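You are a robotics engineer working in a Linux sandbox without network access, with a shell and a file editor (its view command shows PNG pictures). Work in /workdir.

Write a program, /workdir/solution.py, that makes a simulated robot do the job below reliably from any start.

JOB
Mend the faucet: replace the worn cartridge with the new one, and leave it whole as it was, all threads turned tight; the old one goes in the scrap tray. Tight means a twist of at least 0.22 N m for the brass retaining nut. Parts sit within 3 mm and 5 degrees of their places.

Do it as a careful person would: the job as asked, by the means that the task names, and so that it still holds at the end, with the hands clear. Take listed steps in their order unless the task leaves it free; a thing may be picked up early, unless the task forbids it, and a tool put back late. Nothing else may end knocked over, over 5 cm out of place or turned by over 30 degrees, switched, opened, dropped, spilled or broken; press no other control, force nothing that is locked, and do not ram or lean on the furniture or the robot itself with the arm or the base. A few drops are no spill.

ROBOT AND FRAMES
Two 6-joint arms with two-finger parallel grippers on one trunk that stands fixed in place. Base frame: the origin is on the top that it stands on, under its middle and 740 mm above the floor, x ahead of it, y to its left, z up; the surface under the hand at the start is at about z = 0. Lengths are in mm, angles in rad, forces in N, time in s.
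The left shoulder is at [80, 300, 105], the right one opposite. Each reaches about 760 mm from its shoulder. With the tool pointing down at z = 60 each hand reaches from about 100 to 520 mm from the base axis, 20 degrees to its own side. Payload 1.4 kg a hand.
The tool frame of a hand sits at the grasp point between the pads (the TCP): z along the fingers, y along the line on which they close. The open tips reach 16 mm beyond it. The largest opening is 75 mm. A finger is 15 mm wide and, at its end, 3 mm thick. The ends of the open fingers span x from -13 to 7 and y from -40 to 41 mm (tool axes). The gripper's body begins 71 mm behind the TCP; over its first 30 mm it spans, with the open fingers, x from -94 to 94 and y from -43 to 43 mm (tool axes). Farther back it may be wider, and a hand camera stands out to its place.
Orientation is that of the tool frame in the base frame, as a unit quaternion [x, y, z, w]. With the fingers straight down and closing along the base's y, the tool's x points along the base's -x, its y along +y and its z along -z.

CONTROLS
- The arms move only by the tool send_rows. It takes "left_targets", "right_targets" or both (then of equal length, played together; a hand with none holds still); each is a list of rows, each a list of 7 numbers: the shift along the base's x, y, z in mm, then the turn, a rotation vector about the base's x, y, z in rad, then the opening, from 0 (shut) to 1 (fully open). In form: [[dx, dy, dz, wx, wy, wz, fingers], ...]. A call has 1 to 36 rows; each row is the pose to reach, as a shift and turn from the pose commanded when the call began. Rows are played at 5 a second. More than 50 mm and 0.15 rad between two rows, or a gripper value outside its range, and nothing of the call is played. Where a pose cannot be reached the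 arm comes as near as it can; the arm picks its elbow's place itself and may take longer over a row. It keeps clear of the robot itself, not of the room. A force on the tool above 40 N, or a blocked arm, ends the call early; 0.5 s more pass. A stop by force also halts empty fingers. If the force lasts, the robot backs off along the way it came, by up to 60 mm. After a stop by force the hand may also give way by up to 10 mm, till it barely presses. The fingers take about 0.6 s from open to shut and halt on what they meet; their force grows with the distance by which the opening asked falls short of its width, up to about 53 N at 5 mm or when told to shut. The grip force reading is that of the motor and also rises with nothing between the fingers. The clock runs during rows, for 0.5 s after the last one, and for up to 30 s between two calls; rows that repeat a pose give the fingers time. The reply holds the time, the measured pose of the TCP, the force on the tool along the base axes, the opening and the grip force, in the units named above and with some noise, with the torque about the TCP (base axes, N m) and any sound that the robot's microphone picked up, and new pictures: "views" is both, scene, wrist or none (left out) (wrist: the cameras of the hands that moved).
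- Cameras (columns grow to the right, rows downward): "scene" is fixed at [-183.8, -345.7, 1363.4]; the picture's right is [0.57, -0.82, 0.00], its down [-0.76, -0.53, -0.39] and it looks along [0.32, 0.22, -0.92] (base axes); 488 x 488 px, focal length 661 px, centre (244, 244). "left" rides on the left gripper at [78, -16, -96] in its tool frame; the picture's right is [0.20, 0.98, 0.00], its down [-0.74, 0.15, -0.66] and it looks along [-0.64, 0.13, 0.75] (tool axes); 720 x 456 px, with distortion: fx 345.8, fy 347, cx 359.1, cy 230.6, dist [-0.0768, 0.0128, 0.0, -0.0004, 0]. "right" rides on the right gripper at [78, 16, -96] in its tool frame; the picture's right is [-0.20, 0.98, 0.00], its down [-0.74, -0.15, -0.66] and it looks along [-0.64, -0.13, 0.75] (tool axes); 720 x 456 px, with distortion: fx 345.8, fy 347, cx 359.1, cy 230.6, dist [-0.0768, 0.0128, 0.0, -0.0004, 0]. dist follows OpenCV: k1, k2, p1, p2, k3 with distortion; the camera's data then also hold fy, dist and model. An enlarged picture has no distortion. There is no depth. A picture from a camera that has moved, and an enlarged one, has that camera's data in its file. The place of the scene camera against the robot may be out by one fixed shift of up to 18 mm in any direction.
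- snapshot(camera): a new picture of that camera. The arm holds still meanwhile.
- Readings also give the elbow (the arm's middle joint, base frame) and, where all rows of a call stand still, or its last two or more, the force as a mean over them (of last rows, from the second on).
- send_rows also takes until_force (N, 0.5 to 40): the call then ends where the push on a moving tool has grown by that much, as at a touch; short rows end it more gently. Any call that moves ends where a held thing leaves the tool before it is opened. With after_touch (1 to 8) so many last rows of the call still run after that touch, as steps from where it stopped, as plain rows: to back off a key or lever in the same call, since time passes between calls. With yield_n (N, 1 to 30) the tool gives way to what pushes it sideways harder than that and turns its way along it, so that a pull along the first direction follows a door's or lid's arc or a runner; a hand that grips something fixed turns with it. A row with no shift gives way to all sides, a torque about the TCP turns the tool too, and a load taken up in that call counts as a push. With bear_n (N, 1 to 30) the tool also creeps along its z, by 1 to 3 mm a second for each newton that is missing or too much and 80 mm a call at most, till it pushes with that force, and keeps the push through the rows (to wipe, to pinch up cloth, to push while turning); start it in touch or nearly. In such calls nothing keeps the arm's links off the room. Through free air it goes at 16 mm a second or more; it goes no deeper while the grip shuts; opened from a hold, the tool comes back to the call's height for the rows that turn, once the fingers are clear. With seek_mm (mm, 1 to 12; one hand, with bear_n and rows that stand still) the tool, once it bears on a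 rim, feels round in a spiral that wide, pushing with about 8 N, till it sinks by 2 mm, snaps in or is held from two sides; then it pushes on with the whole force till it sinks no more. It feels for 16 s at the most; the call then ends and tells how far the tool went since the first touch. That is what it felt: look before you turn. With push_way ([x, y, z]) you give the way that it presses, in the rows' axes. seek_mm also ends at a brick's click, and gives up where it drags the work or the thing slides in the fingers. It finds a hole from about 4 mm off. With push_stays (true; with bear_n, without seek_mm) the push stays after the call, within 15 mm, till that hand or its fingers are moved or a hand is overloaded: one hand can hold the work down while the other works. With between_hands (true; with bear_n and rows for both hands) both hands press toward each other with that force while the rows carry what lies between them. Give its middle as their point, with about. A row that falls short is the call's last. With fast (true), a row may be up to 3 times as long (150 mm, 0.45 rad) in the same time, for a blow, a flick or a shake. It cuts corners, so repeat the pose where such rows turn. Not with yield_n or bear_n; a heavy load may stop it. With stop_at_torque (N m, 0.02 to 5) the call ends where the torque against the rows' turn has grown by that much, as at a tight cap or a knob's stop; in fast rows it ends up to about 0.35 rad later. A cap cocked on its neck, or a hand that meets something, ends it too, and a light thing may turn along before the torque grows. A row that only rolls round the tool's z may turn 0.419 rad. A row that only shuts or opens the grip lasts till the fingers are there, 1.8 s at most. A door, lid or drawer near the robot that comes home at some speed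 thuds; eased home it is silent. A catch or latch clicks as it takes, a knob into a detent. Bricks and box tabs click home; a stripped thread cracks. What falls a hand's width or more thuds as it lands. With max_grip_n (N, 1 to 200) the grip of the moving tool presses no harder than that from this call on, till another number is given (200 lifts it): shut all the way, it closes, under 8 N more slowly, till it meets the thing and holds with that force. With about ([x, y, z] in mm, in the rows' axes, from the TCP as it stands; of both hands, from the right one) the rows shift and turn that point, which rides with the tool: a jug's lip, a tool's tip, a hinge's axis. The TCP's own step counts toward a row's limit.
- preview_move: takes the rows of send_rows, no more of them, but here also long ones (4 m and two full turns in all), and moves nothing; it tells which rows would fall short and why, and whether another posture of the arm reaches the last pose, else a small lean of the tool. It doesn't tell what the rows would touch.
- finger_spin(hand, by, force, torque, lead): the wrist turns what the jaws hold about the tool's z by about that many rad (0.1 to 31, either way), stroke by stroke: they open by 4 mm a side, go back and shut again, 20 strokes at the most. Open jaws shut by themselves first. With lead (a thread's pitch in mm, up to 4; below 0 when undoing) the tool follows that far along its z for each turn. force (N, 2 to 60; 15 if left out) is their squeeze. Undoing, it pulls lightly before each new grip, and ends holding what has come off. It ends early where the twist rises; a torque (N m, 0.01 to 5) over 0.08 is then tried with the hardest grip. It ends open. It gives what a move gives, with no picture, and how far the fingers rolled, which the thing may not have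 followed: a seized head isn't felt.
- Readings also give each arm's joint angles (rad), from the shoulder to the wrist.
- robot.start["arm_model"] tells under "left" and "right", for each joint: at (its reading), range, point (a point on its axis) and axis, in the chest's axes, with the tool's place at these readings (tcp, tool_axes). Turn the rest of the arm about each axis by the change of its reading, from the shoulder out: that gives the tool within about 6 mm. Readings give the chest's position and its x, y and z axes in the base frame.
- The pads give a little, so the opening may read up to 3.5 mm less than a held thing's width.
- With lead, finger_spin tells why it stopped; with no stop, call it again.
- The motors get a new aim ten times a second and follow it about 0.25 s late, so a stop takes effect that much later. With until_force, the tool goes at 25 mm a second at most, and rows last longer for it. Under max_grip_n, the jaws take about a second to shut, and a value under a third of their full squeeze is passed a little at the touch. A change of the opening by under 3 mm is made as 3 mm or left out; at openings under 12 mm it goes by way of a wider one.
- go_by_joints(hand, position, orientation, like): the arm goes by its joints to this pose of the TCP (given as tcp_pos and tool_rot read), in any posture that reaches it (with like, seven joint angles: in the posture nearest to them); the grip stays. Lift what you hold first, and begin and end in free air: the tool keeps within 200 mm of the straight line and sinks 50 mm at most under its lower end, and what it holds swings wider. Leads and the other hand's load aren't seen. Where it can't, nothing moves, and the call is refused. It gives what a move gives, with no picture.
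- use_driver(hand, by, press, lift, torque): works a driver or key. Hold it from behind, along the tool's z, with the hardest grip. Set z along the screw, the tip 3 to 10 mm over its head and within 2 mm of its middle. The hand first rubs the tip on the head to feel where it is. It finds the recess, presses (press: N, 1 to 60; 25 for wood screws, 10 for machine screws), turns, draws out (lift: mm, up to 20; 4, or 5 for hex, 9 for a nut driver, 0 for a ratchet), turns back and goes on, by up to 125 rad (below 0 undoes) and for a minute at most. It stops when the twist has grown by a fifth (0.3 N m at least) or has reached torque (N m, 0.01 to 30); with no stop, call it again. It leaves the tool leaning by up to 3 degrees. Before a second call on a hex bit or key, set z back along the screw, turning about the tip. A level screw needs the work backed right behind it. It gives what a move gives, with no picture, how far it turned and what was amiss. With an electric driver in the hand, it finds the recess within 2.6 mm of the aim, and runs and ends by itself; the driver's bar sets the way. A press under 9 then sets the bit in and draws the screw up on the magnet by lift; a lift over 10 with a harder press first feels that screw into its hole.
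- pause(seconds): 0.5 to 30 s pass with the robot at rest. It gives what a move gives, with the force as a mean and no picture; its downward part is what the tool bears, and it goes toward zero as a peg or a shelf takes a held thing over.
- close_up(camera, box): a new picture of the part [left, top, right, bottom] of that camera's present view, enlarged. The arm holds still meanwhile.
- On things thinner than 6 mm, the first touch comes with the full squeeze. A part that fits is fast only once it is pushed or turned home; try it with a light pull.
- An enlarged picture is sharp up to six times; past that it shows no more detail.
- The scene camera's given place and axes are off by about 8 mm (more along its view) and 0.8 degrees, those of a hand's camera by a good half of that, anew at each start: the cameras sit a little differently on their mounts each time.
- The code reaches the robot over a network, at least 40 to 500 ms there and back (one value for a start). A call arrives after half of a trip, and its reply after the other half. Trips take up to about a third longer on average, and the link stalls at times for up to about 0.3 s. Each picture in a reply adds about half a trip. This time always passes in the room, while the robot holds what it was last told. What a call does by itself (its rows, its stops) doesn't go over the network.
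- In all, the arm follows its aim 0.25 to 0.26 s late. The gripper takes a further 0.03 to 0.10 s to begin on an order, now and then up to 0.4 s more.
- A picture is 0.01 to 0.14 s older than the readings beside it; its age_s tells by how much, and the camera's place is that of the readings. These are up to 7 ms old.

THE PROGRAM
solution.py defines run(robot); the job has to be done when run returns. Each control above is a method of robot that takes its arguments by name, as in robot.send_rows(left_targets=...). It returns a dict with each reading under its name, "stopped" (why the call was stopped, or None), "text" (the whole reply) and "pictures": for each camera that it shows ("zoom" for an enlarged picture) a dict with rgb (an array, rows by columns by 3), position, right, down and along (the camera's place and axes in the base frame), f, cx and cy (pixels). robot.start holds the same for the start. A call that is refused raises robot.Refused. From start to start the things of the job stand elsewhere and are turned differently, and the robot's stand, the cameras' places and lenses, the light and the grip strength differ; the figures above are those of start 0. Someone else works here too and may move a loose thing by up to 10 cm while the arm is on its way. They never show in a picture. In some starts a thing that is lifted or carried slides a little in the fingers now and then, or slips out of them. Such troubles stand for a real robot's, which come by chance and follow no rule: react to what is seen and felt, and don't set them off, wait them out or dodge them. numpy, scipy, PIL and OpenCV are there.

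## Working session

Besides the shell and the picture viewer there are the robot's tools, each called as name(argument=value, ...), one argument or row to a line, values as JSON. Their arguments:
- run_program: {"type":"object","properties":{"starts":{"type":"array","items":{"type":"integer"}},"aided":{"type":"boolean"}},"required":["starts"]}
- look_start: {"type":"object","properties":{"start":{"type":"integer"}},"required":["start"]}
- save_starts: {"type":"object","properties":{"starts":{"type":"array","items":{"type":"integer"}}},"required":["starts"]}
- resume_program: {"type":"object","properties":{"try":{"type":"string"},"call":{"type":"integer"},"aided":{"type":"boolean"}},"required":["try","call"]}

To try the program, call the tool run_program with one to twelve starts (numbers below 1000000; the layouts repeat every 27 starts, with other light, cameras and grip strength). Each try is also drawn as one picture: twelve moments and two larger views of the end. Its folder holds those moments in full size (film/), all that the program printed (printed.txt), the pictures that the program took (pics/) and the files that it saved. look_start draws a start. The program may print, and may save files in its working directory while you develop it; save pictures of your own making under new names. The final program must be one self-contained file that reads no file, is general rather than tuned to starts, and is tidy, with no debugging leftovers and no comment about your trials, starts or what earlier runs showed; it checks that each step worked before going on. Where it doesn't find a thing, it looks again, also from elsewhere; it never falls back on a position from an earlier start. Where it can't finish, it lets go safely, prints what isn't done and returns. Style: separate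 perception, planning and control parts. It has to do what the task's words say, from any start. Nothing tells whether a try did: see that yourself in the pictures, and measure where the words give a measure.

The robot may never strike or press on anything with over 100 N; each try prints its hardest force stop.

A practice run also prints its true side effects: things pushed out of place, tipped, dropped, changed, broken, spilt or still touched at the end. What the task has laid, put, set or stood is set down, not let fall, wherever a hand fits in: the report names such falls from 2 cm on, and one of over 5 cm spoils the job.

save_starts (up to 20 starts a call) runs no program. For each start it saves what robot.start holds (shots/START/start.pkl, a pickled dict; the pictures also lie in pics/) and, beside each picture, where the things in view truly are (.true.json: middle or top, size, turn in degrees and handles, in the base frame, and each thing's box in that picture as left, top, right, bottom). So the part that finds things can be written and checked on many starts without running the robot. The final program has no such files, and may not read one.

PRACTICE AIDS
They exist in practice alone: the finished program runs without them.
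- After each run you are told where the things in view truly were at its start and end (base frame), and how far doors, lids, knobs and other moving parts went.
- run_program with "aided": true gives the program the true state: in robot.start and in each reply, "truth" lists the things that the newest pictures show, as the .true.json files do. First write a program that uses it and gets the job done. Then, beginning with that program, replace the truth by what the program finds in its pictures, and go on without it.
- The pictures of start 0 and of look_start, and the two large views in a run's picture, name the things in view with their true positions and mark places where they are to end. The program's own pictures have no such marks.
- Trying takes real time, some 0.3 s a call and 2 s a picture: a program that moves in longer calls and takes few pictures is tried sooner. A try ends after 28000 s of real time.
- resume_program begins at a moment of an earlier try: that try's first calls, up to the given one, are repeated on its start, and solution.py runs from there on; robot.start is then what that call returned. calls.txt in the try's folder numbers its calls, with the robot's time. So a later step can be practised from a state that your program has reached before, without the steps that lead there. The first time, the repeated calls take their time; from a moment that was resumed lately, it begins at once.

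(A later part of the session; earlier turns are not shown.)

```bash
cd /workdir && cat dev/off.py dev/dbg.py dev/pics.py; cat dev/t48.py
```

```text
"""offline helpers: rebuild a Job from a run's state dump"""
exec(open('/workdir/dev/lib.py').read())
class FakeRobot:
    def __init__(s,st): s.start=st
def load_job(run,call):
    states=sorted((int(f.split('_')[-1][:-4]),f) for f in glob.glob(f'/workdir/runs/{run}/state_*.pkl'))
    n,path=[e for e in states if e[0]<=call][-1]
    S=pickle.load(open(path,'rb'));stations=pickle.load(open(f'/workdir/runs/{run}/stations.pkl','rb'))
    job=Job(FakeRobot(dict(start(0),**S['start'])));w=job.world
    for a,s,st in zip(job.arms,S['arms'],stations):
        a.chain.offsets=s.pop('offsets');vars(a.camera).update(s.pop('cam'));vars(a).update(s)
        a.stations=[Sight(a.camera,p,o) for p,o in st]
    vars(w.faucet).update(S['faucet']);w.table.taken,w.tray=S['taken'],S['tray']
    for p,(i,l) in zip(w.parts,S['parts']): p.carrier,p.local=[w.faucet,w.table,*job.arms,None][i],l
    return job
def sight_at(job,P,L,n,loaded=False):
    side='left' if 'left' in P[n] else 'right';arm=job.arms[side=='left']
    r=[c[2] for c in L['calls'] if c[0]<=n and side+'_opening' in c[2]][-1]
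    s=Sight(arm.camera,picture(P[n]),r[side+'_opening'],loaded)
    if n+1 in P and 'zoom' in P[n+1]: s.pictures.append(View(picture(P[n+1])))
    return s


# ---- development logging -------------------------------------------------
import pickle, json, os, time, builtins, traceback
D = dict(n=0, t=0.0, truth=None, fits=[], calls=[], job=None)
LOGF = open("log.txt", "w")
CFG = json.load(open("/workdir/dev/cfg.json"))
def fmt(v, n=1): return "[" + " ".join(f"{x:.{n}f}" for x in np.ravel(v)) + "]"
def print(*a): LOGF.write(f"{D['n']} t={D['t']:.0f} " + " ".join(map(str, a)) + "\n"); LOGF.flush()
def dfmt(a, b): return fmt(difference(a, b) * [1, 1, 1, 57.3, 57.3, 57.3])
class Spy:
    def __init__(s, r): s.r, s.start, s.Refused = r, r.start, r.Refused
    def __getattr__(s, name):
        def call(**k):
            r = getattr(s.r, name)(**k); D["n"] += 1; D["t"] = r.get("t", D["t"])
            if r.get("truth"): D["truth"] = r["truth"]
            for p in r.get("pictures", {}).values(): p["n"] = D["n"]
            odd = [l for l in r["text"].split("\n") if not l.startswith(("left_", "right_", "chest", "t:")) and "joints allow" not in l]
            if odd and name not in ("snapshot", "close_up"): print("    !", name, " | ".join(odd)[:300])
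            D["calls"].append((D["n"], name, {a: b for a, b in r.items() if a not in ("pictures", "text")}))
            return r
        return call
def wrapm(cls, name, after):
    f = getattr(cls, name)
    def g(s, *a, **k):
        out = f(s, *a, **k); after(s, out, *a, **k); return out
    setattr(cls, name, g)
wrapm(View, "__init__", lambda s, o, p: vars(s).update(n=p.get("n", 0), raw=p))
def sname(solids):
    return "+".join(n for n in ("FAUCET", "CARTRIDGE", "NUT", "DOME", "LEVER") if globals()[n][0] in solids)
def after_locate(s, out, solids, guesses, reach, depth, spread, others=(), tries=3):
    D["last"] = out
    D["fits"].append(dict(solids=sname(solids), guesses=guesses[:30], reach=reach, depth=depth, spread=spread, others=[(sname(a), b) for a, b in others],
                          views=[(v.n, v.pose) for v in s.views], tool=s.tool, opening=s.opening, out=out, truth=D["truth"], side=int(s.camera.chain.base[1] > 0)))
    if reach != 48 and tuple(spread[:3]) != (15, 15, 15):
        m = shift(Z * 130 if SLAB in solids else middle_of(solids))
        print("      fit", sname(solids), "r%d" % reach, "%.2f" % out[1], dfmt(out[0] @ m, guesses[len(guesses) // 2 if reach == 36 else 0] @ m))
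wrapm(Sight, "locate", after_locate)
TN = {"lever": "faucet lever", "dome": "chrome dome", "nut": "brass retaining nut"}
def truth(part):
    T = {t["name"]: t for t in D["truth"] or []}; t = T.get(TN.get(part.name, part.name))
    return t and f"T {t['centre']} yaw {t['yaw']} tilt {t['tilt']} z {t['foot_top_z']}"
wrapm(World, "see", lambda s, o, part, sight: print("    see", part.name, o, fmt(part.middle), "tilt %.0f" % (tilt_of(part.pose) / DEG), truth(part) or ""))
wrapm(World, "gauge", lambda s, o, part, sight: print("    gauge", part.name, "lift %.1f yaw %.1f" % (o[0], o[1] / DEG), truth(part) or ""))
wrapm(Arm, "settle", lambda s, o, pose: print("    settle", dfmt(s.pose, s.chain.within_reach(pose, s.pivot)), "sag", fmt(s.sag * 1e3)))
wrapm(Arm, "slide", lambda s, o, pose, step=6, push=0: print("    slide z=%.1f" % pose[2, 3], "push", push, dfmt(s.pose, s.chain.within_reach(pose, s.pivot)), "f", fmt(s.reply[s.side + "_ft_force"], 0)))
wrapm(Arm, "travel", lambda s, o, pose: print("    travel", s.side, fmt(place(pose), 0), dfmt(s.pose, s.chain.within_reach(pose, s.pivot))))
wrapm(Arm, "shut", lambda s, o, w, leeway=2.5: print("    shut", w, s.opening, s.reply[s.side + "_gripper_force"]))
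wrapm(Arm, "roll", lambda s, o, a: print("    roll %.3f" % a, "twist", s.twist, "j6 %.3f" % s.joints[5]))
wrapm(Handler, "stroke", lambda s, o, part, *a, **k: print("    stroke", o, "lift %.1f" % part.lift, "twist", s.arm.twist, "open", s.arm.opening, dfmt(s.arm.pose, turning_pose(part, a[1]))))
wrapm(Handler, "press_home", lambda s, o, part: print("    pressed f", fmt(s.arm.reply[s.arm.side + "_ft_force"], 0), "lift", fmt((inverse(s.world.faucet.pose) @ part.pose @ shift(Z * 140))[:3, 3] - Z * 140)))
wrapm(Handler, "meet_faucet", lambda s, o: print("  offsets", fmt(s.arm.chain.offsets / DEG), fmt(place(s.world.faucet.steady))))
def before(cls, name, text):
    f = getattr(cls, name)
    def g(s, *a, **k):
        print(" ", name, text(s, *a, **k)); return f(s, *a, **k)
    setattr(cls, name, g)
def lean_of(grip): return np.arccos(np.clip(-grip.tool[2, 2], -1, 1)) / DEG
before(Handler, "pick", lambda s, part, grip: f"{s.arm.side} {part.name} lean {lean_of(grip):.0f}{" ROUGH" * bool(grip.leeway > 3)} at {fmt(part.middle, 0)} tilt {tilt_of(part.pose) / DEG:.0f}")
before(Handler, "lift_off", lambda s, part: "take " + part.name)
before(Handler, "take_over", lambda s, part, giver: part.name)
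before(Handler, "set_down", lambda s, part, goal: f"{part.name} {fmt(carry(goal, part.solids[0].middle), 0)}")
before(Handler, "line_up", lambda s, part, yaw, lift, tol, nudge: f"{part.name} {lift} nudge {fmt(nudge)}")
before(Handler, "search", lambda s, part: s.arm.side + " " + part.name)
wrapm(World, "suspects", lambda s, o, part, *a: print("    suspects", *[fmt(p, 0) for p in o], truth(part) or ""))
wrapm(World, "identify", lambda s, o, part, sights, point: print("    identify", [g.pictures[0].n for g in sights], fmt(point, 0), "%.2f" % o[1], "" if o[0] is None else fmt(carry(o[0], middle_of(part.solids)), 0) + " tilt %.0f" % (tilt_of(o[0]) / DEG), truth(part) or ""))
wrapm(Handler, "look_for_tray", lambda s, o: print("    tray", fmt(place(s.world.tray), 0), fmt(o, 0), [t["centre"] for t in D["truth"] or [] if "tray" in t["name"]]))
_play = Arm.play
def play(s, aims, stride=46, **k):
    job = D["job"]; part = next((p for p in job.world.parts if p.carrier is s), None)
    if D["drops"] and s.held_width and part and s.pose[2, 3] > 150 and part.middle[2] > 130 and not all(a.held_width for a in job.arms) and D["rng"].random() < CFG.get("chance", 0.1) \
            and not (job.world.is_on_faucet(part.bulk) and part.middle[2] < 175):
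        D["drops"] -= 1; toss = D["rng"].random() < CFG.get("toss", 0) and not isinstance(part, Cartridge); drops, D["drops"] = D["drops"], 0
        if toss:
            spot = carry(free_places(job.world, s.chain, part, part.rest)[0], part.solids[0].middle) * (1, 1, 0); out = s.chain.outward(spot)
            s.travel(hand_pose(s.chain.base + 290 * heading(out * 0.5) + 215 * Z, out * 0.5, D["rng"].uniform(75, 112) * DEG))
        else: _play(s, aims[:D["rng"].integers(1, len(aims) + 1)], stride, **k)
        D["drops"] = drops; print("  TESTDROP", part.name, "toss" * toss, fmt(place(s.pose), 0))
        s.held_width, s.fingers = 0.0, 1.0; _play(s, [s.aim] * 4); s.fingers = 0.0; _play(s, [s.aim])
        raise Dropped("a part was let slip")
    return _play(s, aims, stride, **k)
Arm.play = play
ARMF = ("aim", "aim_known", "sag", "fingers", "held_width", "pivot", "retired")
def dump_state(job, index):
    w = job.world
    if w.table.taken is None: return
    who = [w.faucet, w.table, *job.arms, None]
    if not os.path.exists("stations.pkl"):
        pickle.dump([[(g.pictures[0].raw, g.opening) for g in a.stations] for a in job.arms], open("stations.pkl", "wb"))
    S = dict(index=index, arms=[dict({k: getattr(a, k) for k in ARMF}, offsets=a.chain.offsets, cam={k: v for k, v in vars(a.camera).items() if k != "chain"}) for a in job.arms],
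             faucet={k: v for k, v in vars(w.faucet).items() if k != "chains"}, taken=w.table.taken, tray=w.tray, parts=[(who.index(p.carrier), p.local) for p in w.parts],
             start={k: v for k, v in D["start"].items() if k in ("arm_model", "chest position", "chest axes")})
    pickle.dump(S, open(f"state_{D['n']}.pkl", "wb"))
def load_state(robot, path):
    S = pickle.load(open(path, "rb")); stations = pickle.load(open(os.path.dirname(path) + "/stations.pkl", "rb"))
    robot.start = dict(pickle.load(open("/workdir/shots/0/start.pkl", "rb")), **S["start"]); D["start"] = robot.start
    job = Job(robot); w = job.world; reply = robot.r.start if "left_tcp_pos" in robot.r.start else robot.pause(seconds=0.5)
    for a, s, st in zip(job.arms, S["arms"], stations):
        a.chain.offsets = s.pop("offsets"); vars(a.camera).update(s.pop("cam")); vars(a).update(s); a.read(reply)
        a.stations = [Sight(a.camera, p, o) for p, o in st]
    vars(w.faucet).update(S["faucet"]); w.table.taken, w.tray = S["taken"], S["tray"]
    for p, (i, l) in zip(w.parts, S["parts"]): p.carrier, p.local = [w.faucet, w.table, *job.arms, None][i], l
    return job, S["index"]
_run, _Job = run, Job
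def run(robot):
    global Job
    robot = Spy(robot); D["start"] = robot.start; t0 = time.time(); first = 0
    if "arm_model" in robot.start and robot.start.get("t", 0) < 1:
        job = _Job(robot); pickle.dump({k: v for k, v in robot.start.items() if k != "pictures"}, open("start.pkl", "wb"))
    else:
        D["n"] = int(CFG["state"].split("_")[-1][:-4]); job, first = load_state(robot, CFG["state"])
    D["rng"] = np.random.default_rng(int(1e6 * abs(job.arms[0].joints.sum())) + CFG.get("seed", 0))
    D["drops"] = CFG.get("drops", 0) * (D["rng"].random() < CFG.get("share", 1))
    D["job"] = job; steps = job.steps()[first:CFG.get("last", 99)]; job.steps = lambda: list(steps); att = job.attempt; done = []
    def attempt(step):
        def logged():
            dump_state(job, first + len(done)); return step()
        att(logged); done.append(1)
    job.attempt = attempt; Job = lambda robot: job
    try: _run(robot)
    except Exception: print(traceback.format_exc())
    if len(done) < len(steps):
        with suppress(Exception):
            robot.snapshot(camera="scene"); robot.close_up(camera="scene", box=[150, 150, 488, 488])
    pickle.dump({k: D[k] for k in ("fits", "calls")}, open("log.pkl", "wb"))
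    L = open("log.txt").read()
    builtins.print(f"{len(done)}/{len(steps)} troubles {L.count('Trouble:')} tests {L.count('TESTDROP')} t={D['t']:.0f} real {time.time() - t0:.0f}")
import sys
exec(open('/workdir/dev/lib.py').read())
run=sys.argv[1];P,L=pics_of(run);ims=[]
for a in sys.argv[2:]:
    n=int(a.rstrip('f'));v=load(P[n]);im=(255*(v.rgb/255.)**.7).astype(np.uint8)
    if a.endswith('f'):
        fits=[f for f in L['fits'] if any(m==n for m,_ in f['views'])];f=max(fits,key=lambda f:f['out'][1])
        v.pose=dict(f['views'])[n];S=sum((globals()[k] for k in f['solids'].split('+')),[])
        im=overlay(v,[(S,f['out'][0]),(fingers(f['opening']),f['tool'])])
    k=456/im.shape[0];im=cv2.resize(im,None,fx=k,fy=k,interpolation=cv2.INTER_AREA);cv2.putText(im,a,(5,20),0,.6,(255,255,0),2);ims.append(im)
rows=[[]]
for im in ims:
    if sum(i.shape[1] for i in rows[-1])+im.shape[1]>1450: rows.append([])
    rows[-1].append(im)
save(tile([np.hstack(r) for r in rows],1))
exec(open('/workdir/dev/off.py').read())
ims=[]
def test(run,name,ns,point=None):
    run='032_start%d'%run;P,L=pics_of(run);job=load_job(run,ns[0]);w=job.world;part=next(p for p in w.parts if p.name.startswith(name));part.put(None,part.pose)
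    S=[sight_at(job,P,L,n) for n in ns]
    if point is None:
        point=part.bulk_at(raised(w.faucet.pose,12))
        for s in S: w.see_faucet(s)
    t=time.time();pose,share=w.identify(part,S,np.array(point,float))
    if pose is None: print(run,name,'none');return
    w.found(part,pose);print(run,name,'%.2f'%share,part.bulk_at(pose),'tilt %.0f'%(tilt_of(pose)/DEG),part.carrier is w.faucet,'%.1fs'%(time.time()-t),[round(s.colour_share(part.colour,part.solids,pose,w.bodies(without=[part])),2) for s in S])
    v=S[0].views[-1];im=overlay(v,[(part.solids,pose)],w.bodies(without=[part]));k=300/im.shape[0];ims.append(cv2.resize(im,None,fx=k,fy=k,interpolation=cv2.INTER_AREA)[:,:470])
test(29,'new',(208,227))
test(40,'dome',(101,105))
test(40,'nut',(271,271))
test(40,'dome',(152,157),(246,-260,18))
test(35,'lever',(81,458),(117,32,18))
test(35,'lever',(82,459),(186,61,48))
test(40,'dome',(148,148),(250,-339,18))
test(29,'worn',(176,174),(222,411,18))
test(40,'lever',(101,105))
test(40,'new',(271,271))
save(tile(ims,3))
```

```bash
cd /workdir && cat src/b_core.py src/c_models.py
```

```text
# ============================================================================
# Perception: cameras, solid models and fitting them to the edges in pictures
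# ============================================================================

class View:
    """A picture with its camera, whose pose may be corrected."""

    def __init__(self, picture):
        self.rgb = np.asarray(picture["rgb"], np.uint8)
        self.given = self.pose = frame(picture["position"], [picture[k] for k in ("right", "down", "along")])
        self.focal = np.array([picture["f"], picture.get("fy", picture["f"])], float)
        self.centre = np.array([picture["cx"], picture["cy"]], float)
        self.dist = np.array(picture.get("dist", np.zeros(5)), float)
        self.size = np.array(self.rgb.shape[1::-1])
        self.log = np.log(cv2.GaussianBlur(self.rgb.astype(np.float32), (0, 0), 0.8) + 25)
        self.fields = {}

    @property
    def eye(self):
        return place(self.pose)

    def project(self, points):
        local = (np.asarray(points, float) - self.eye) @ self.pose[:3, :3]
        x, y = np.moveaxis(local[..., :2] / np.maximum(local[..., 2:], 1e-3), -1, 0)
        k1, k2, p1, p2, k3 = self.dist
        r = np.minimum(x * x + y * y, 3.0)
        gain = 1 + r * (k1 + r * (k2 + r * k3))
        bent = [x * gain + 2 * p1 * x * y + p2 * (r + 2 * x * x),
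                y * gain + 2 * p2 * x * y + p1 * (r + 2 * y * y)]
        return np.stack(bent, -1) * self.focal + self.centre

    def ray(self, pixel):
        matrix = np.diag([*self.focal, 1.0])
        matrix[:2, 2] = self.centre
        flat = cv2.undistortPoints(np.array([[pixel]], float), matrix, self.dist)[0, 0]
        return self.pose[:3, :3] @ [*flat, 1.0]

    def at_height(self, pixel, z):
        ray = self.ray(pixel)
        return self.eye + ray * (z - self.eye[2]) / min(ray[2], -1e-3)

    def pixels_per_mm(self, point):
        return self.focal[0] / max((point - self.eye) @ self.pose[:3, 2], 20.0)

    def shows(self, pixels, border=2):
        return np.all((pixels > border) & (pixels < self.size - 1 - border), axis=-1)

    def outline(self, points, tangents):
        """Pixels and unit normals of edge points."""
        pixels = self.project(points)
        along = unit(self.project(points + 0.1 * tangents) - pixels)
        return pixels, np.c_[-along[:, 1], along[:, 0]]

    def edge_field(self, blur):
        """Edge directions as doubled angles, near unit length on any clear edge."""
        if blur not in self.fields:
            gx, gy = (cv2.Sobel(self.log, -1, *d, scale=1 / 8) for d in ((1, 0), (0, 1)))
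            field = np.dstack([(gx * gx - gy * gy).sum(2), (2 * gx * gy).sum(2)])
            field /= (gx * gx + gy * gy).sum(2)[..., None] + 0.05 ** 2
            self.fields[blur] = cv2.GaussianBlur(field, (0, 0), blur)
        return self.fields[blur]

    def edges_across(self, pixels, normals, reach):
        """Offsets and clearness (0 to 1) of the edges on a line across each point."""
        steps = np.arange(-reach - 2, reach + 3, dtype=float)
        line = pixels[:, None] + steps[:, None] * normals[:, None]
        side = 1.5 * np.c_[normals[:, 1], -normals[:, 0]][:, None]
        strips = [sample(self.log, line + k * side) for k in (-1, 0, 1)]
        mean = sum(strips) / 3
        slope = np.linalg.norm(mean[:, 2:] - mean[:, :-2], axis=2) / 2
        slant = np.linalg.norm(strips[2] - strips[0], axis=2)[:, 2:-2] / 3
        before, here, after = slope[:, :-2], slope[:, 1:-1], slope[:, 2:]
        peak = (here > before) & (here >= after)
        offsets = steps[2:-2] + peak * 0.5 * (after - before) / np.maximum(2 * here - before - after, 1e-9)
        return offsets, peak * here ** 2 / (here ** 2 + 6 * slant ** 2 + 0.035 ** 2)


def sample(image, pixels):
    return cv2.remap(image, pixels.astype(np.float32), None, cv2.INTER_LINEAR,
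                     borderMode=cv2.BORDER_REPLICATE)


def segment_points(a, b, spacing):
    a, b = np.asarray(a, float), np.asarray(b, float)
    count = max(1, int(np.linalg.norm(b - a) / spacing))
    points = a + (np.arange(count)[:, None] + 0.5) / count * (b - a)
    return np.c_[points, np.tile(unit(b - a), (count, 1))]


class Block:
    """A convex solid with the straight edges that are worth looking for."""

    def __init__(self, corners, lines=(), spacing=2.0):
        self.corners = np.asarray(corners, float)
        self.middle = self.corners.mean(0)
        self.planes = np.unique(ConvexHull(self.corners).equations.round(6), axis=0)
        self.marks = np.vstack([np.zeros((0, 6))] + [segment_points(a, b, spacing) for a, b in lines])

    @classmethod
    def between(cls, bottom, top, spacing=2.0):
        """The solid between two polygons, with all its edges."""
        bottom, top = np.asarray(bottom, float), np.asarray(top, float)
        lines = [*zip(bottom, np.roll(bottom, 1, 0)), *zip(top, np.roll(top, 1, 0)), *zip(bottom, top)]
        return cls(np.vstack([bottom, top]), lines, spacing)

    @classmethod
    def prism(cls, polygon, low, high, spacing=2.0):
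        return cls.between([(x, y, low) for x, y in polygon], [(x, y, high) for x, y in polygon], spacing)

    def edges(self, eye):
        return self.marks

    def crossing(self, points, eye):
        """Where the lines from the points to the eye enter and leave, as shares."""
        start = points @ self.planes[:, :3].T + self.planes[:, 3] + 0.3
        rate = (eye - points) @ self.planes[:, :3].T
        share = -start / np.where(rate == 0, 1e-9, rate)
        return np.where(rate < 0, share, 0).max(1).clip(0), np.where(rate >= 0, share, 1).min(1).clip(None, 1)

    def hides(self, points, eye):
        enter, leave = self.crossing(points, eye)
        return enter < leave

    def distance(self, points):
        return (points @ self.planes[:, :3].T + self.planes[:, 3]).max(-1)


class Lathe:
    """A solid of revolution. Its profile of (r, z) runs counterclockwise; a corner
    given as (r, z, True) shows as a ring."""

    CELL = 0.2

    def __init__(self, profile, pose=HOME, spacing=2.0):
        self.pose, self.back = pose, inverse(pose)
        corners = np.array([corner[:2] for corner in profile], float)
        self.low = np.array([0, corners[:, 1].min()]) - 1
        self.radius, self.top = corners.max(0)
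        cells = (corners - self.low) / self.CELL
        section = np.zeros((cells.max(0)[::-1] + 6).astype(int), np.uint8)
        cv2.fillPoly(section, [cells.round().astype(np.int32)], 1)
        section[:, :5] = section[:, 5:6]
        self.section = cv2.erode(section, np.ones((4, 4), np.uint8)) > 0
        self.box = Block.prism(rectangle(2 * self.radius + 1, 2 * self.radius + 1), self.low[1], self.top + 1)
        self.middle = carry(pose, self.box.middle)
        self.rings = np.vstack([np.zeros((0, 6))] + [ring(*c[:2], spacing) for c in profile if len(c) > 2])
        walls = [segment_points([*a, 0], [*b, 0], spacing) for a, b in zip(corners, corners[1:]) if b[1] > a[1]]
        self.walls = np.vstack([np.zeros((0, 6))] + walls)

    def edges(self, eye):
        eye = carry(self.back, eye)
        r, z, _, dr, dz, _ = self.walls.T
        cosine = (dz * r + dr * (eye[2] - z)) / (dz * np.hypot(*eye[:2]) + 1e-9)
        marks = [self.rings]
        for sign in (1, -1):
            angle = bearing(eye) + sign * np.arccos(cosine.clip(-1, 1))
            c, s = np.cos(angle), np.sin(angle)
            points = np.c_[r * c, r * s, z]
            tangents = unit(np.cross(np.c_[dz * c, dz * s, -dr], eye - points))
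            marks.append(np.c_[points, tangents][np.abs(cosine) < 1])
        return carry_marks(self.pose, np.vstack(marks))

    def hides(self, points, eye):
        points, eye = carry(self.back, points), carry(self.back, eye)
        enter, leave = self.box.crossing(points, eye)
        hidden = enter < leave
        shares = np.linspace(enter[hidden], leave[hidden], 40).T[..., None]
        path = points[hidden, None] + shares * (eye - points[hidden, None])
        column = ((np.hypot(path[..., 0], path[..., 1]) - self.low[0]) / self.CELL + 1).astype(int)
        row = ((path[..., 2] - self.low[1]) / self.CELL + 1).astype(int)
        rows, columns = self.section.shape
        hidden[hidden] = self.section[row.clip(0, rows - 1), column.clip(0, columns - 1)].any(1)
        return hidden

    def distance(self, points):
        x, y, z = carry(self.back, points).T
        return np.max([np.hypot(x, y) - self.radius, self.low[1] - z, z - self.top], 0)


def rectangle(width, length, chamfer=0.0, middle=(0, 0)):
    x, y = width / 2, length / 2
    corners = [(x, y - chamfer), (x - chamfer, y), (chamfer - x, y), (-x, y - chamfer)]
    corners = np.array(corners if chamfer else corners[::2])
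    return np.vstack([corners, -corners]) + middle


def ring(radius, z, spacing):
    angle = np.linspace(0, 2 * np.pi, max(8, int(2 * np.pi * radius / spacing)), endpoint=False)
    c, s = np.cos(angle), np.sin(angle)
    return np.c_[radius * c, radius * s, z + 0 * c, -s, c, 0 * c]


def middle_of(solids):
    """The point on the z axis that is level with the solids' middles."""
    return Z * np.mean([solid.middle[2] for solid in solids])


def carry_marks(pose, marks):
    return np.c_[carry(pose, marks[:, :3]), marks[:, 3:] @ pose[:3, :3].T]


def hidden_by(bodies, points, eye):
    """Which points the bodies, given as (solids, pose), hide from the eye."""
    hidden = np.zeros(len(points), bool)
    for solids, pose in bodies:
        back = inverse(pose)
        local, local_eye = carry(back, points), carry(back, eye)
        for solid in solids:
            hidden[~hidden] = solid.hides(local[~hidden], local_eye)
    return hidden


def visible_marks(solids, pose, eye, others=()):
    """Edge points and tangents of the solids, in their own frame, that the eye sees."""
    marks = np.vstack([solid.edges(carry(inverse(pose), eye)) for solid in solids])
    return marks[~hidden_by([(solids, pose), *others], carry(pose, marks[:, :3]), eye)]


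def best_shift(view, marks, reach, depth):
    """Slide the edge points by up to `reach` in x and y and `depth` along the line of sight.
    Returns how well they best meet the picture's edges, and that shift."""
    marks = marks[view.shows(view.project(marks[:, :3]))]
    if len(marks) < 20:
        return -1.0, np.zeros(3)
    marks = marks[::len(marks) // 250 + 1]
    points, middle = marks[:, :3], marks[:, :3].mean(0)
    pixels, normals = view.outline(points, marks[:, 3:])
    scale = view.pixels_per_mm(middle)
    stride = max(2, round(reach * scale / 14))
    across, along = (np.arange(-round(far / step), round(far / step) + 1) * step
                     for far, step in ((reach, stride / scale), (depth, max(4.0, 3 * stride / scale))))
    shifts = np.stack(np.meshgrid(across, across, along), -1).reshape(-1, 3) @ [X, Y, unit(middle - view.eye)]
    slopes = np.stack([view.project(points + axis) - pixels for axis in (X, Y, Z)]).astype(np.float32)
    field = sample(view.edge_field(0.6 * stride), pixels + np.tensordot(shifts.astype(np.float32), slopes, 1))
    nx, ny = normals.T
    scores = (field[..., 0] @ (nx * nx - ny * ny) + field[..., 1] @ (2 * nx * ny)) / max(len(points), 60)
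    return scores.max(), shifts[scores.argmax()]


def refine(solids, pose, views, expected, spread, others=(), widths=(3.0, 2.0, 1.4, 1.0, 0.7)):
    """Fit the pose to the edges in the views, which share one eye.

    The pose is held near `expected` by `spread`: three lengths along the base's axes and three
    angles about its own. Returns the pose and the share of the outline that was found.
    """
    axes = np.eye(6)
    axes[3:, 3:] = expected[:3, :3]
    stiffness = axes @ np.diag(1 / np.square(spread)) @ axes.T
    pivot = shift(middle_of(solids))
    found = np.zeros(0)
    for width in widths:
        local = visible_marks(solids, pose, views[0].eye, others)
        for _ in range(3):
            marks = carry_marks(pose, local)
            normal, pull = stiffness.copy(), stiffness @ difference(expected @ pivot, pose @ pivot)
            found = np.zeros(0)
            for view in views:
                jacobian, offset, weight, blur = edge_pull(view, marks, place(pose @ pivot), width)
                normal += (jacobian.T * weight) @ jacobian / (3 * blur) ** 2
                pull += (jacobian.T * weight) @ offset / (3 * blur) ** 2
                found = np.r_[found, weight]
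            pose = moved(pose @ pivot, np.linalg.solve(normal, pull)) @ inverse(pivot)
    return pose, found.sum() / max(len(found), 60)


def edge_pull(view, marks, origin, width):
    """For each edge point in the view: how a move of the body shifts it across its edge,
    how far off the picture's edge lies, and how surely there is one."""
    blur = width * np.sqrt(view.focal[0] / 346)
    pixels, normals = view.outline(marks[:, :3], marks[:, 3:])
    keep = view.shows(pixels, 4)
    points, pixels, normals = marks[keep, :3], pixels[keep], normals[keep]
    if not keep.any():
        return np.zeros((0, 6)), np.zeros(0), np.zeros(0), blur
    offsets, clearness = view.edges_across(pixels, normals, int(3 * blur + 1))
    likelihood = clearness * np.exp(-0.5 * (offsets / blur) ** 2)
    total = likelihood.sum(1)
    slopes = np.stack([((view.project(points + 0.1 * axis) - pixels) * normals).sum(1) / 0.1
                       for axis in (X, Y, Z)], 1)
    offset = (likelihood * offsets).sum(1) / (total + 1e-9)
    return np.c_[slopes, np.cross(points - origin, slopes)], offset, 1.25 * total / (total + 0.25), blur


def locate(solids, guesses, views, reach, depth, spread, others=(), tries=3):
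    """Search round each guessed pose and refine the likeliest: (pose, share of outline found)."""
    ranked = []
    for guess in guesses:
        marks = carry_marks(guess, visible_marks(solids, guess, views[0].eye, others))
        score, step = best_shift(views[0], marks, reach, depth)
        ranked.append((score, shift(step) @ guess, guess))
    ranked.sort(key=lambda entry: -entry[0])
    return best_of([refine(solids, pose, views, guess, spread, others) for _, pose, guess in ranked[:tries]])


def best_of(fits):
    return max(fits, key=lambda fit: fit[1])


# The faucet and its parts, each in the frame of the whole faucet: the origin is on the
# table under the body, the spout points along -x and the lever along -y.

def rod(a, b, radius, spacing=3.0):
    axis = np.subtract(b, a)
    length = np.linalg.norm(axis)
    return Lathe([(0, 0), (radius, 0), (radius, length), (0, length)],
                 shift(a) @ turn(turn_between(Z, axis)), spacing)


def spot(x, y, z, radius):
    return Lathe([(0, -0.4), (radius, -0.4), (radius, 0, True), (0, 0)], shift([x, y, z]), 1.0)


def arc(centre, radii, first, last, count=10):
    angles = np.linspace(first, last, count) * DEG
    return [tuple(np.add(centre, np.multiply(radii, (np.cos(a), np.sin(a))))) for a in angles]


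SLAB = Block.prism(rectangle(240, 180, middle=(-70, 40)), 0.5, 30, spacing=4.0)
BODY = Lathe([(0, 30), (31.15, 30), (31.15, 35, True), (24.4, 40.1, True), (24.4, 115.5, True), (21.4, 115, True),
              (21.35, 120.9, True), (19.3, 121.5, True), (19.5, 111), (17.5, 110), (17.5, 81), (0, 81)])
SPOUT = rod((-22, 0, 53.8), (-160, 0, 115.1), 10.6)
NOZZLE = Block([(x, y, z) for x in (-190, -160) for y in (-11, 11) for z in (85, 127)])
FAUCET = [SLAB, BODY, SPOUT]
TRAY = [Block.prism(rectangle(width, length, middle=np.multiply(side, middle)), 0, 30)
        for width, length, middle in ((4, 150, (53, 0)), (110, 4, (0, 73))) for side in (1, -1)]
POLE = rod((0, 0, 0), (0, 0, 500), 38)          # the robot's own post
PEDESTAL = rod((0, 0, 0), (0, 0, 150), 64)      # the foot of an arm

CARTRIDGE = [Lathe([(0, 81), (16, 81), (17, 85.8, True), (17, 112.7, True), (12, 112.7, True), (12, 132.8, True),
                    (10.9, 134.1, True), (0, 134.1)], spacing=1.5), rod(Z * 134.1, Z * 155.4, 5.6)]

HEXAGON = [18.4 * heading(a)[:2] for a in np.arange(30, 360, 60) * DEG]
NUT = [Lathe([(12.35, 111, True), (18.2, 111), (19, 112.2, True), (19, 121.2, True), (12.5, 121.2)], spacing=1.5),
       Block.prism(HEXAGON, 121.2, 133.3, spacing=1.5), spot(0, 0, 133.4, 12.35)]

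DOME = [Lathe([(22.6, 115, True), (25, 115, True), *arc((13.8, 129.5), (11.2, 13.15), 0, 90, 30),
               (8.4, 142.65, True), (8.4, 140), (21, 131.2, True)], spacing=1.5)]

ARM_SECTION = [(8.1, 162.7), (5, 165.95), (-5, 165.95), (-8.1, 162.7), (-5, 157.5), (5, 157.5)]
LEVER_ARM = Block.between(*([(x, y, z) for x, z in ARM_SECTION] for y in (-14, -85)), spacing=3.0)
LEVER = [Lathe([(0, 144), (16.2, 144, True), (18, 145.8, True), (18, 162.75, True), (14.9, 167, True), (0, 167)],
               spacing=1.5), LEVER_ARM, spot(-5, 0, 167, 2.9), spot(5, 0, 167, 2.9)]


def fingers(opening):
    """Both fingers in the tool frame."""
    corners = np.array([(6.5, 0, 15), (6.3, 3.4, 15.1), (6.8, 7.8, -11.6), (7.1, 22.9, -48.4), (-6.7, 0.3, 14.9),
                        (-56, 2.9, -41.5), (9.8, 3.8, -62), (-6.7, 3.4, 14.9), (-66, 24, -62), (8, 25, -62),
                        (-66, 4, -62), (-28, 7.8, -11.6), (8, 1.5, -11.6), (-29, 1.5, -11.6)])
    solids = []
    for side in (1, -1):
        c = (corners + Y * opening / 2) * (1, side, 1)
        solids.append(Block(c[[0, 1, 2, 4, 7, 11, 12, 13]], [c[[1, 2]], c[[0, 4]], c[[0, 6]]], spacing=1.5))
        solids.append(Block(c[[2, 3, 5, 6, 8, 9, 10, 11, 12, 13]], [c[[2, 3]], c[[4, 5]]], spacing=1.5))
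    return solids
```

```bash
cd /workdir && cat dev/lib.py; rm -f v.png; python3 dev/pics.py 033_start29 264 265f 274 275f 290 302 303f
```

```text
import glob,json,pickle,time,os
for _f in sorted(glob.glob('/workdir/src/[a-h]_*.py')): exec(compile(open(_f).read(),_f,'exec'))
from PIL import Image
np.set_printoptions(precision=2,suppress=True,linewidth=200)
def picture(path):
    d=json.load(open(path.replace('.png','.json')));d['rgb']=np.array(Image.open(path).convert('RGB'));return d
def load(path,fix=np.eye(4)):
    v=View(picture(path));v.pose=fix@v.given;return v
def save(im,path='/workdir/v.png'): cv2.imwrite(path,im[...,::-1])
def overlay(view,bodies,others=(),k=1,gamma=.7,crop=None):
    im=cv2.resize((255*(view.rgb/255.)**gamma).astype(np.uint8),None,fx=k,fy=k,interpolation=cv2.INTER_CUBIC)
    cols=[(0,255,0),(255,0,255),(0,255,255),(255,255,0)]
    for i,(s,p) in enumerate(bodies):
        m=carry_marks(p,visible_marks(s,p,view.eye,[b for j,b in enumerate(bodies) if j!=i]+list(others)))
        for u in view.project(m[:,:3]):
            if view.shows(u): cv2.circle(im,tuple((((u+.5)*k-.5)*16).round().astype(int)),12,cols[i%4],-1,cv2.LINE_AA,4)
    return im
def tile(ims,cols,scale=1):
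    h=max(i.shape[0] for i in ims);w=max(i.shape[1] for i in ims)
    ims=[cv2.copyMakeBorder(i,0,h-i.shape[0],0,w-i.shape[1],0) for i in ims];ims+=[ims[0]*0]*(-len(ims)%cols)
    im=np.vstack([np.hstack(ims[i:i+cols]) for i in range(0,len(ims),cols)])
    return im if scale==1 else cv2.resize(im,None,fx=scale,fy=scale,interpolation=cv2.INTER_AREA)
def start(s): return pickle.load(open(f'/workdir/shots/{s}/start.pkl','rb'))
def tool_of(r,h):
    T=shift(r[h+'_tcp_pos']);T[:3,:3]=Rotation.from_quat(r[h+'_tool_rot']).as_matrix();return T
def truth_of(s):
    T={}
    for c in('scene','left','right'):
        for t in json.load(open(f'/workdir/shots/{s%27}/pics/000_{c}.true.json'))['things']: T.setdefault(t['name'],t)
    f=T['old kitchen faucet'];a=np.radians(f['yaw']);T['F']=shift(np.array(f['centre'])*[1,1,0])@turn(Z*a)@shift([72.5,-40,0])
    return T
def pics_of(run):
    """call number -> picture file"""
    L=pickle.load(open(f'/workdir/runs/{run}/log.pkl','rb'))
    ns=[n for n,name,_ in L['calls'] if name in('snapshot','close_up')]
    fs=[f for f in sorted(glob.glob(f'/workdir/runs/{run}/pics/*.png'),key=lambda f:int(os.path.basename(f).split('_')[0])) if not os.path.basename(f).startswith('000')]
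    return dict(zip(ns[::-1],fs[::-1])),LTraceback (most recent call last):
  File "/workdir/dev/pics.py", line 5, in <module>
    n=int(a.rstrip('f'));v=load(P[n]);im=(255*(v.rgb/255.)**.7).astype(np.uint8)
                                ~^^^
KeyError: 290
```

```bash
cd /workdir && rm -f v.png; python3 dev/pics.py 033_start29 264 265f 274 275 275f 303f
```

```text
(no output)
```

View /workdir/v.png

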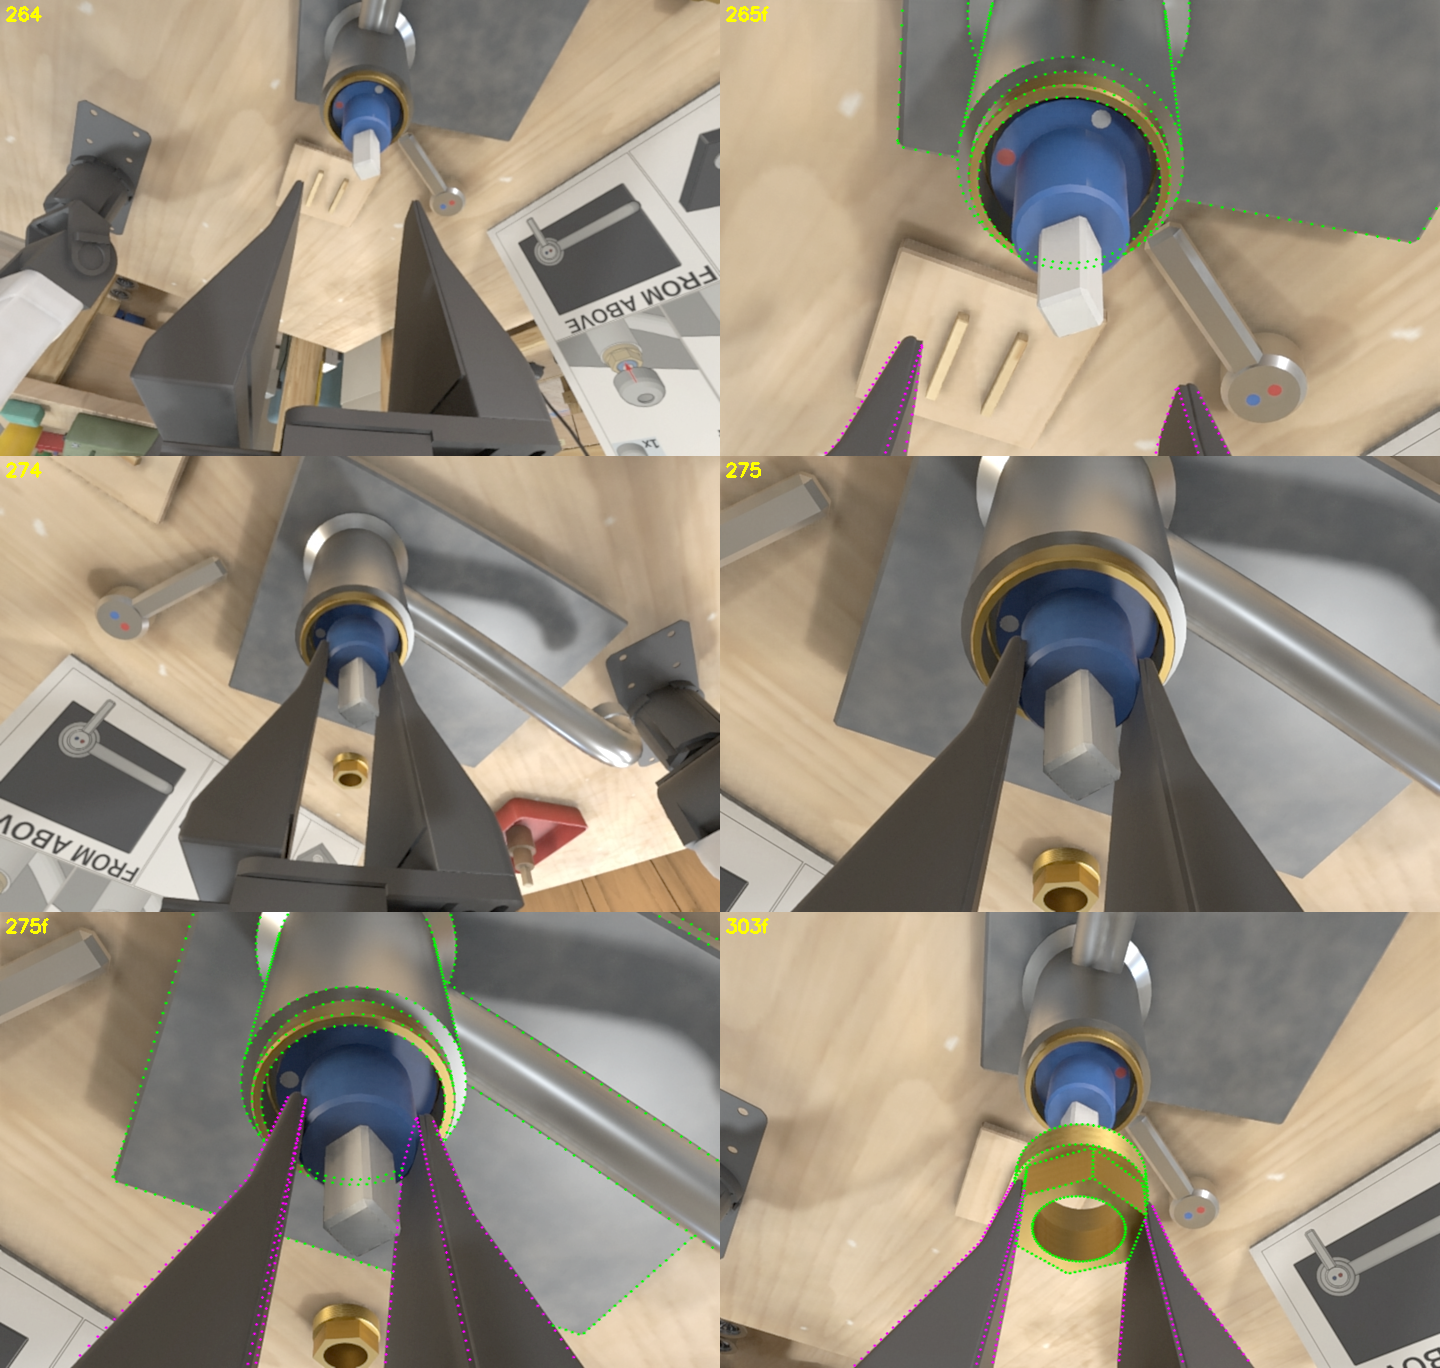

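```bash
cd /workdir && for s in 35 38; do echo "== $s"; grep -a "Trouble\|Stopped\|TESTDROP\|identify\|ROUGH\|leant\|Done\|  pick\|set_down\|take_over\|heard" runs/033_start$s/log.txt | sed 's/  */ /g' | cut -c1-170 | head -70; done; echo; grep -a -h "gauge nut" runs/03[23]_start*/log.txt | awk '{print $6}' | tr '\n' ' '
```

```text
== 35
65 t=120 identify [61, 64] [278 -206 18] 0.77 [276 -195 51] tilt 9 T [273.0, -197.0, 38.0] yaw -149.0 tilt 10 z [-4.0, 80.0]
65 t=120 Done: stand the new cartridge up.
66 t=128 pick left lever lean 12 at [208 37 162] tilt 0
75 t=142 ! send_rows heard: pop
76 t=143 set_down lever [220 489 15]
87 t=157 Done: take the lever off.
87 t=157 pick left dome lean 4 at [207 37 129] tilt 0
96 t=176 ! send_rows heard: pop
96 t=176 set_down dome [324 488 14]
107 t=190 Done: take the dome off.
155 t=280 set_down nut [132 540 5]
156 t=286 TESTDROP nut toss [351 261 249]
157 t=287 ! send_rows heard: thud
158 t=289 Trouble: a part was let slip.
185 t=344 identify [180, 184] [206 37 129] 0.00 
211 t=399 identify [206, 210] [206 38 128] 0.00 
211 t=399 Trouble: the nut is not to be found.
236 t=461 identify [232, 235] [207 38 128] 0.00 
262 t=519 identify [257, 261] [206 38 128] 0.00 
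262 t=519 Trouble: the nut is not to be found.
287 t=583 identify [283, 286] [207 38 128] 0.00 
313 t=642 identify [308, 312] [205 37 127] 0.00 
313 t=642 Trouble: the nut is not to be found.
338 t=707 identify [334, 337] [206 38 128] 0.00 
364 t=765 identify [359, 363] [205 37 128] 0.00 
364 t=765 Trouble: the nut is not to be found.
389 t=828 identify [385, 388] [206 38 128] 0.00 
415 t=886 identify [410, 414] [206 37 128] 0.00 
415 t=886 Trouble: the nut is not to be found.
440 t=950 identify [436, 439] [206 38 128] 0.00 
466 t=1008 identify [461, 465] [205 37 128] 0.00 
466 t=1008 Trouble: the nut is not to be found.
466 t=1008 Stopped: the nut is not to be found. Not done: unscrew the nut, take the worn cartridge out, put the new cartridge in, screw the nut on tight, put the dome on,
== 38
65 t=135 identify [61, 64] [423 -191 18] 0.78 [444 -184 20] tilt 89 T [421.0, -185.0, 18.0] yaw -56.0 tilt 90 z [-7.0, 42.0]
65 t=135 pick right new cartridge lean 90 at [444 -184 20] tilt 89
74 t=155 set_down new cartridge [293 -390 17]
84 t=171 pick right new cartridge lean 54 at [283 -406 22] tilt 88
93 t=190 set_down new cartridge [292 -392 31]
105 t=210 Done: stand the new cartridge up.
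105 t=210 pick right lever lean 12 at [264 -58 162] tilt 0
115 t=234 ! send_rows heard: pop
115 t=234 set_down lever [214 -447 15]
125 t=248 Done: take the lever off.
125 t=248 pick right dome lean 8 at [264 -60 129] tilt 0
135 t=273 ! send_rows heard: pop
135 t=273 set_down dome [220 -192 14]
146 t=287 Done: take the dome off.
194 t=388 set_down nut [244 -312 5]
204 t=402 Done: unscrew the nut.
205 t=408 pick left worn cartridge lean 16 at [262 -60 126] tilt 0
217 t=434 set_down worn cartridge [328 440 35]
218 t=438 TESTDROP worn cartridge [327 439 215]
219 t=440 ! send_rows heard: thud
220 t=442 Trouble: a part was let slip.
230 t=458 identify [226, 229] [370 453 18] 0.65 [393 438 35] tilt 79 T [388.0, 441.0, 28.0] yaw -104.0 tilt 78 z [1.0, 55.0]
238 t=493 identify [234, 237] [402 449 18] 0.73 [390 449 37] tilt 79 T [388.0, 441.0, 28.0] yaw -104.0 tilt 78 z [1.0, 55.0]
238 t=493 Done: take the worn cartridge out.
239 t=500 pick right new cartridge lean 8 at [297 -396 50] tilt 9
255 t=527 TESTDROP new cartridge [263 -61 192]
257 t=530 Trouble: a part was let slip.
265 t=544 identify [261, 264] [263 -60 120] 0.69 [267 -64 134] tilt 4 T [253.0, -63.0, 120.0] yaw 98.0 tilt 4 z [79.0, 161.0]
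292 t=599 Done: put the new cartridge in.
292 t=599 pick right nut lean 8 at [242 -314 18] tilt 1
382 t=778 Done: screw the nut on tight.
382 t=778 pick right dome lean 8 at [219 -195 16] tilt 0
415 t=833 ! send_rows heard: snap
420 t=837 Done: put the dome on.
420 t=837 pick right lever lean 12 at [209 -443 26] tilt 10
439 t=873 ! send_rows heard: snap
444 t=877 Done: put the lever on.
445 t=882 pick left worn cartridge lean 90 at [390 449 37] tilt 79
455 t=900 Trouble: a part slipped from the fingers.
467 t=920 identify [463, 466] [371 449 18] 0.63 [395 436 35] tilt 79 T [389.0, 439.0, 28.0] yaw -106.0 tilt 77 z [3.0, 54.0]
473 t=943 identify [469, 472] [405 449 18] 0.52 [391 450 30] tilt 84 T [389.0, 439.0, 28.0] yaw -106.0 tilt 77 z [3.0, 54.0]
487 t=982 identify [483, 486] [347 450 18] 0.62 [388 452 32] tilt 73 T [389.0, 439.0, 28.0] yaw -106.0 tilt 77 z [3.0, 54.0]
499 t=1020 identify [495, 498] [409 -150 18] 0.28 [400 -186 31] tilt 97 T [389.0, 439.0, 28.0] yaw -106.0 tilt 77 z [3.0, 54.0]
505 t=1035 identify [501, 504] [443 -153 18] 0.21 [398 -169 24] tilt 98 T [389.0, 439.0, 28.0] yaw -106.0 tilt 77 z [3.0, 54.0]
511 t=1052 identify [507, 510] [390 -184 18] 0.35 [377 -198 3] tilt 135 T [389.0, 439.0, 28.0] yaw -106.0 tilt 77 z [3.0, 54.0]
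517 t=1072 identify [513, 516] [424 -184 18] 0.26 [386 -184 6] tilt 121 T [389.0, 439.0, 28.0] yaw -106.0 tilt 77 z [3.0, 54.0]
525 t=1098 identify [521, 524] [416 -208 18] 0.26 [372 -202 37] tilt 83 T [389.0, 439.0, 28.0] yaw -106.0 tilt 77 z [3.0, 54.0]
531 t=1117 identify [527, 530] [260 -62 120] 0.51 [261 -75 116] tilt 87 T [389.0, 439.0, 28.0] yaw -106.0 tilt 77 z [3.0, 54.0]
541 t=1146 identify [536, 540] [310 291 18] 0.27 [320 320 4] tilt 137 T [389.0, 439.0, 28.0] yaw -106.0 tilt 77 z [3.0, 54.0]
547 t=1169 identify [543, 546] [405 246 18] 0.25 [436 262 36] tilt 113 T [389.0, 439.0, 28.0] yaw -106.0 tilt 77 z [3.0, 54.0]
553 t=1192 identify [549, 552] [314 250 18] 0.23 [319 281 17] tilt 133 T [389.0, 439.0, 28.0] yaw -106.0 tilt 77 z [3.0, 54.0]
559 t=1211 identify [555, 558] [348 238 18] 0.20 [359 263 7] tilt 159 T [389.0, 439.0, 28.0] yaw -106.0 tilt 77 z [3.0, 54.0]
567 t=1239 identify [563, 566] [344 210 18] 0.22 [313 181 8] tilt 96 T [389.0, 439.0, 28.0] yaw -106.0 tilt 77 z [3.0, 54.0]
573 t=1264 identify [569, 572] [378 207 18] 0.20 [365 222 11] tilt 119 T [389.0, 439.0, 28.0] yaw -106.0 tilt 77 z [3.0, 54.0]
581 t=1293 identify [577, 580] [431 108 18] 0.39 [478 90 23] tilt 75 T [389.0, 439.0, 28.0] yaw -106.0 tilt 77 z [3.0, 54.0]
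587 t=1316 identify [583, 586] [409 51 18] 0.25 [375 37 25] tilt 96 
593 t=1338 identify [589, 592] [443 47 18] 0.36 [474 56 38] tilt 71 
599 t=1360 identify [595, 598] [390 17 18] 0.48 [383 5 -8] tilt 138 
607 t=1385 identify [603, 606] [389 -176 18] 0.34 [341 -195 33] tilt 94 
613 t=1410 identify [609, 612] [457 -180 18] 0.21 [464 -206 50] tilt 94 
619 t=1431 identify [615, 618] [423 -183 18] 0.28 [400 -235 15] tilt 91 
625 t=1452 identify [621, 624] [400 -210 18] 0.41 [381 -255 -12] tilt 137 
641 t=1490 identify [637, 640] [261 -63 121] 0.41 [248 -52 117] tilt 90 T [389.0, 439.0, 28.0] yaw -106.0 tilt 77 z [3.0, 54.0]
642 t=1502 pick left worn cartridge lean 90 at [395 436 35] tilt 79
651 t=1516 set_down worn cartridge [288 230 17]
662 t=1533 pick left worn cartridge lean 54 at [290 246 19] tilt 88
671 t=1555 set_down worn cartridge [308 268 31]
681 t=1570 pick left worn cartridge lean 0 at [306 264 52] tilt 11
692 t=1595 set_down worn cartridge [332 432 35]
707 t=1615 Done: see the worn cartridge in the tray.

0.4 0.4 6.3 0.2 0.4 6.2 0.3 0.2 6.2 0.3 0.4 0.3 6.2 0.3 0.3 0.4 6.2 0.2 0.3 6.3 0.2 0.3 0.4 6.2 0.3 0.4 0.4 0.4 6.3 0.3 0.3 6.2 0.3 0.3 6.1 0.2 0.2 6.3 0.2 0.2 6.3 0.3 0.4 6.3 6.2 0.3 0.4 6.3 0.3 0.4 6.3 0.2 
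```

```bash
cd /workdir && ls runs/033_start38 | head -30; cat runs/033_start38/printed.txt; for r in runs/03[23]_start*; do echo "$r: $(grep -a -c 'slipped from' $r/log.txt) slips; $(grep -a -c leant $r/log.txt) leant; $(grep -a -c ROUGH $r/log.txt) rough; $(grep -a -c take_over $r/log.txt) handovers"; done
```

```text
calls.txt
film
film.png
log.pkl
log.txt
pics
printed.txt
solution.py
start.pkl
state_105.pkl
state_125.pkl
state_146.pkl
state_204.pkl
state_222.pkl
state_238.pkl
state_259.pkl
state_292.pkl
state_382.pkl
state_420.pkl
state_444.pkl
state_457.pkl
state_57.pkl
stations.pkl
10/10 troubles 3 tests 2 t=1620 real 5464
runs/032_start29: 0 slips; 0 leant; 0 rough; 0 handovers
runs/032_start31: 1 slips; 0 leant; 0 rough; 0 handovers
runs/032_start33: 0 slips; 0 leant; 0 rough; 1 handovers
runs/032_start35: 2 slips; 0 leant; 0 rough; 0 handovers
runs/032_start37: 0 slips; 0 leant; 0 rough; 0 handovers
runs/032_start38: 0 slips; 0 leant; 0 rough; 0 handovers
runs/032_start39: 1 slips; 0 leant; 0 rough; 0 handovers
runs/032_start40: 3 slips; 0 leant; 0 rough; 3 handovers
runs/032_start42: 0 slips; 0 leant; 0 rough; 0 handovers
runs/032_start43: 0 slips; 0 leant; 0 rough; 0 handovers
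runs/032_start46: 0 slips; 0 leant; 0 rough; 0 handovers
runs/032_start47: 2 slips; 5 leant; 0 rough; 0 handovers
runs/033_start29: 0 slips; 0 leant; 0 rough; 0 handovers
runs/033_start31: 2 slips; 0 leant; 0 rough; 1 handovers
runs/033_start33: 3 slips; 0 leant; 0 rough; 2 handovers
runs/033_start35: 0 slips; 0 leant; 0 rough; 0 handovers
runs/033_start37: 0 slips; 0 leant; 0 rough; 1 handovers
runs/033_start38: 1 slips; 0 leant; 0 rough; 0 handovers
runs/033_start39: 0 slips; 0 leant; 0 rough; 2 handovers
runs/033_start40: 0 slips; 0 leant; 0 rough; 0 handovers
runs/033_start43: 1 slips; 0 leant; 0 rough; 0 handovers
runs/033_start47: 1 slips; 0 leant; 0 rough; 0 handovers
runs/033_start57: 0 slips; 0 leant; 0 rough; 0 handovers
runs/033_start61: 0 slips; 0 leant; 0 rough; 2 handovers
```

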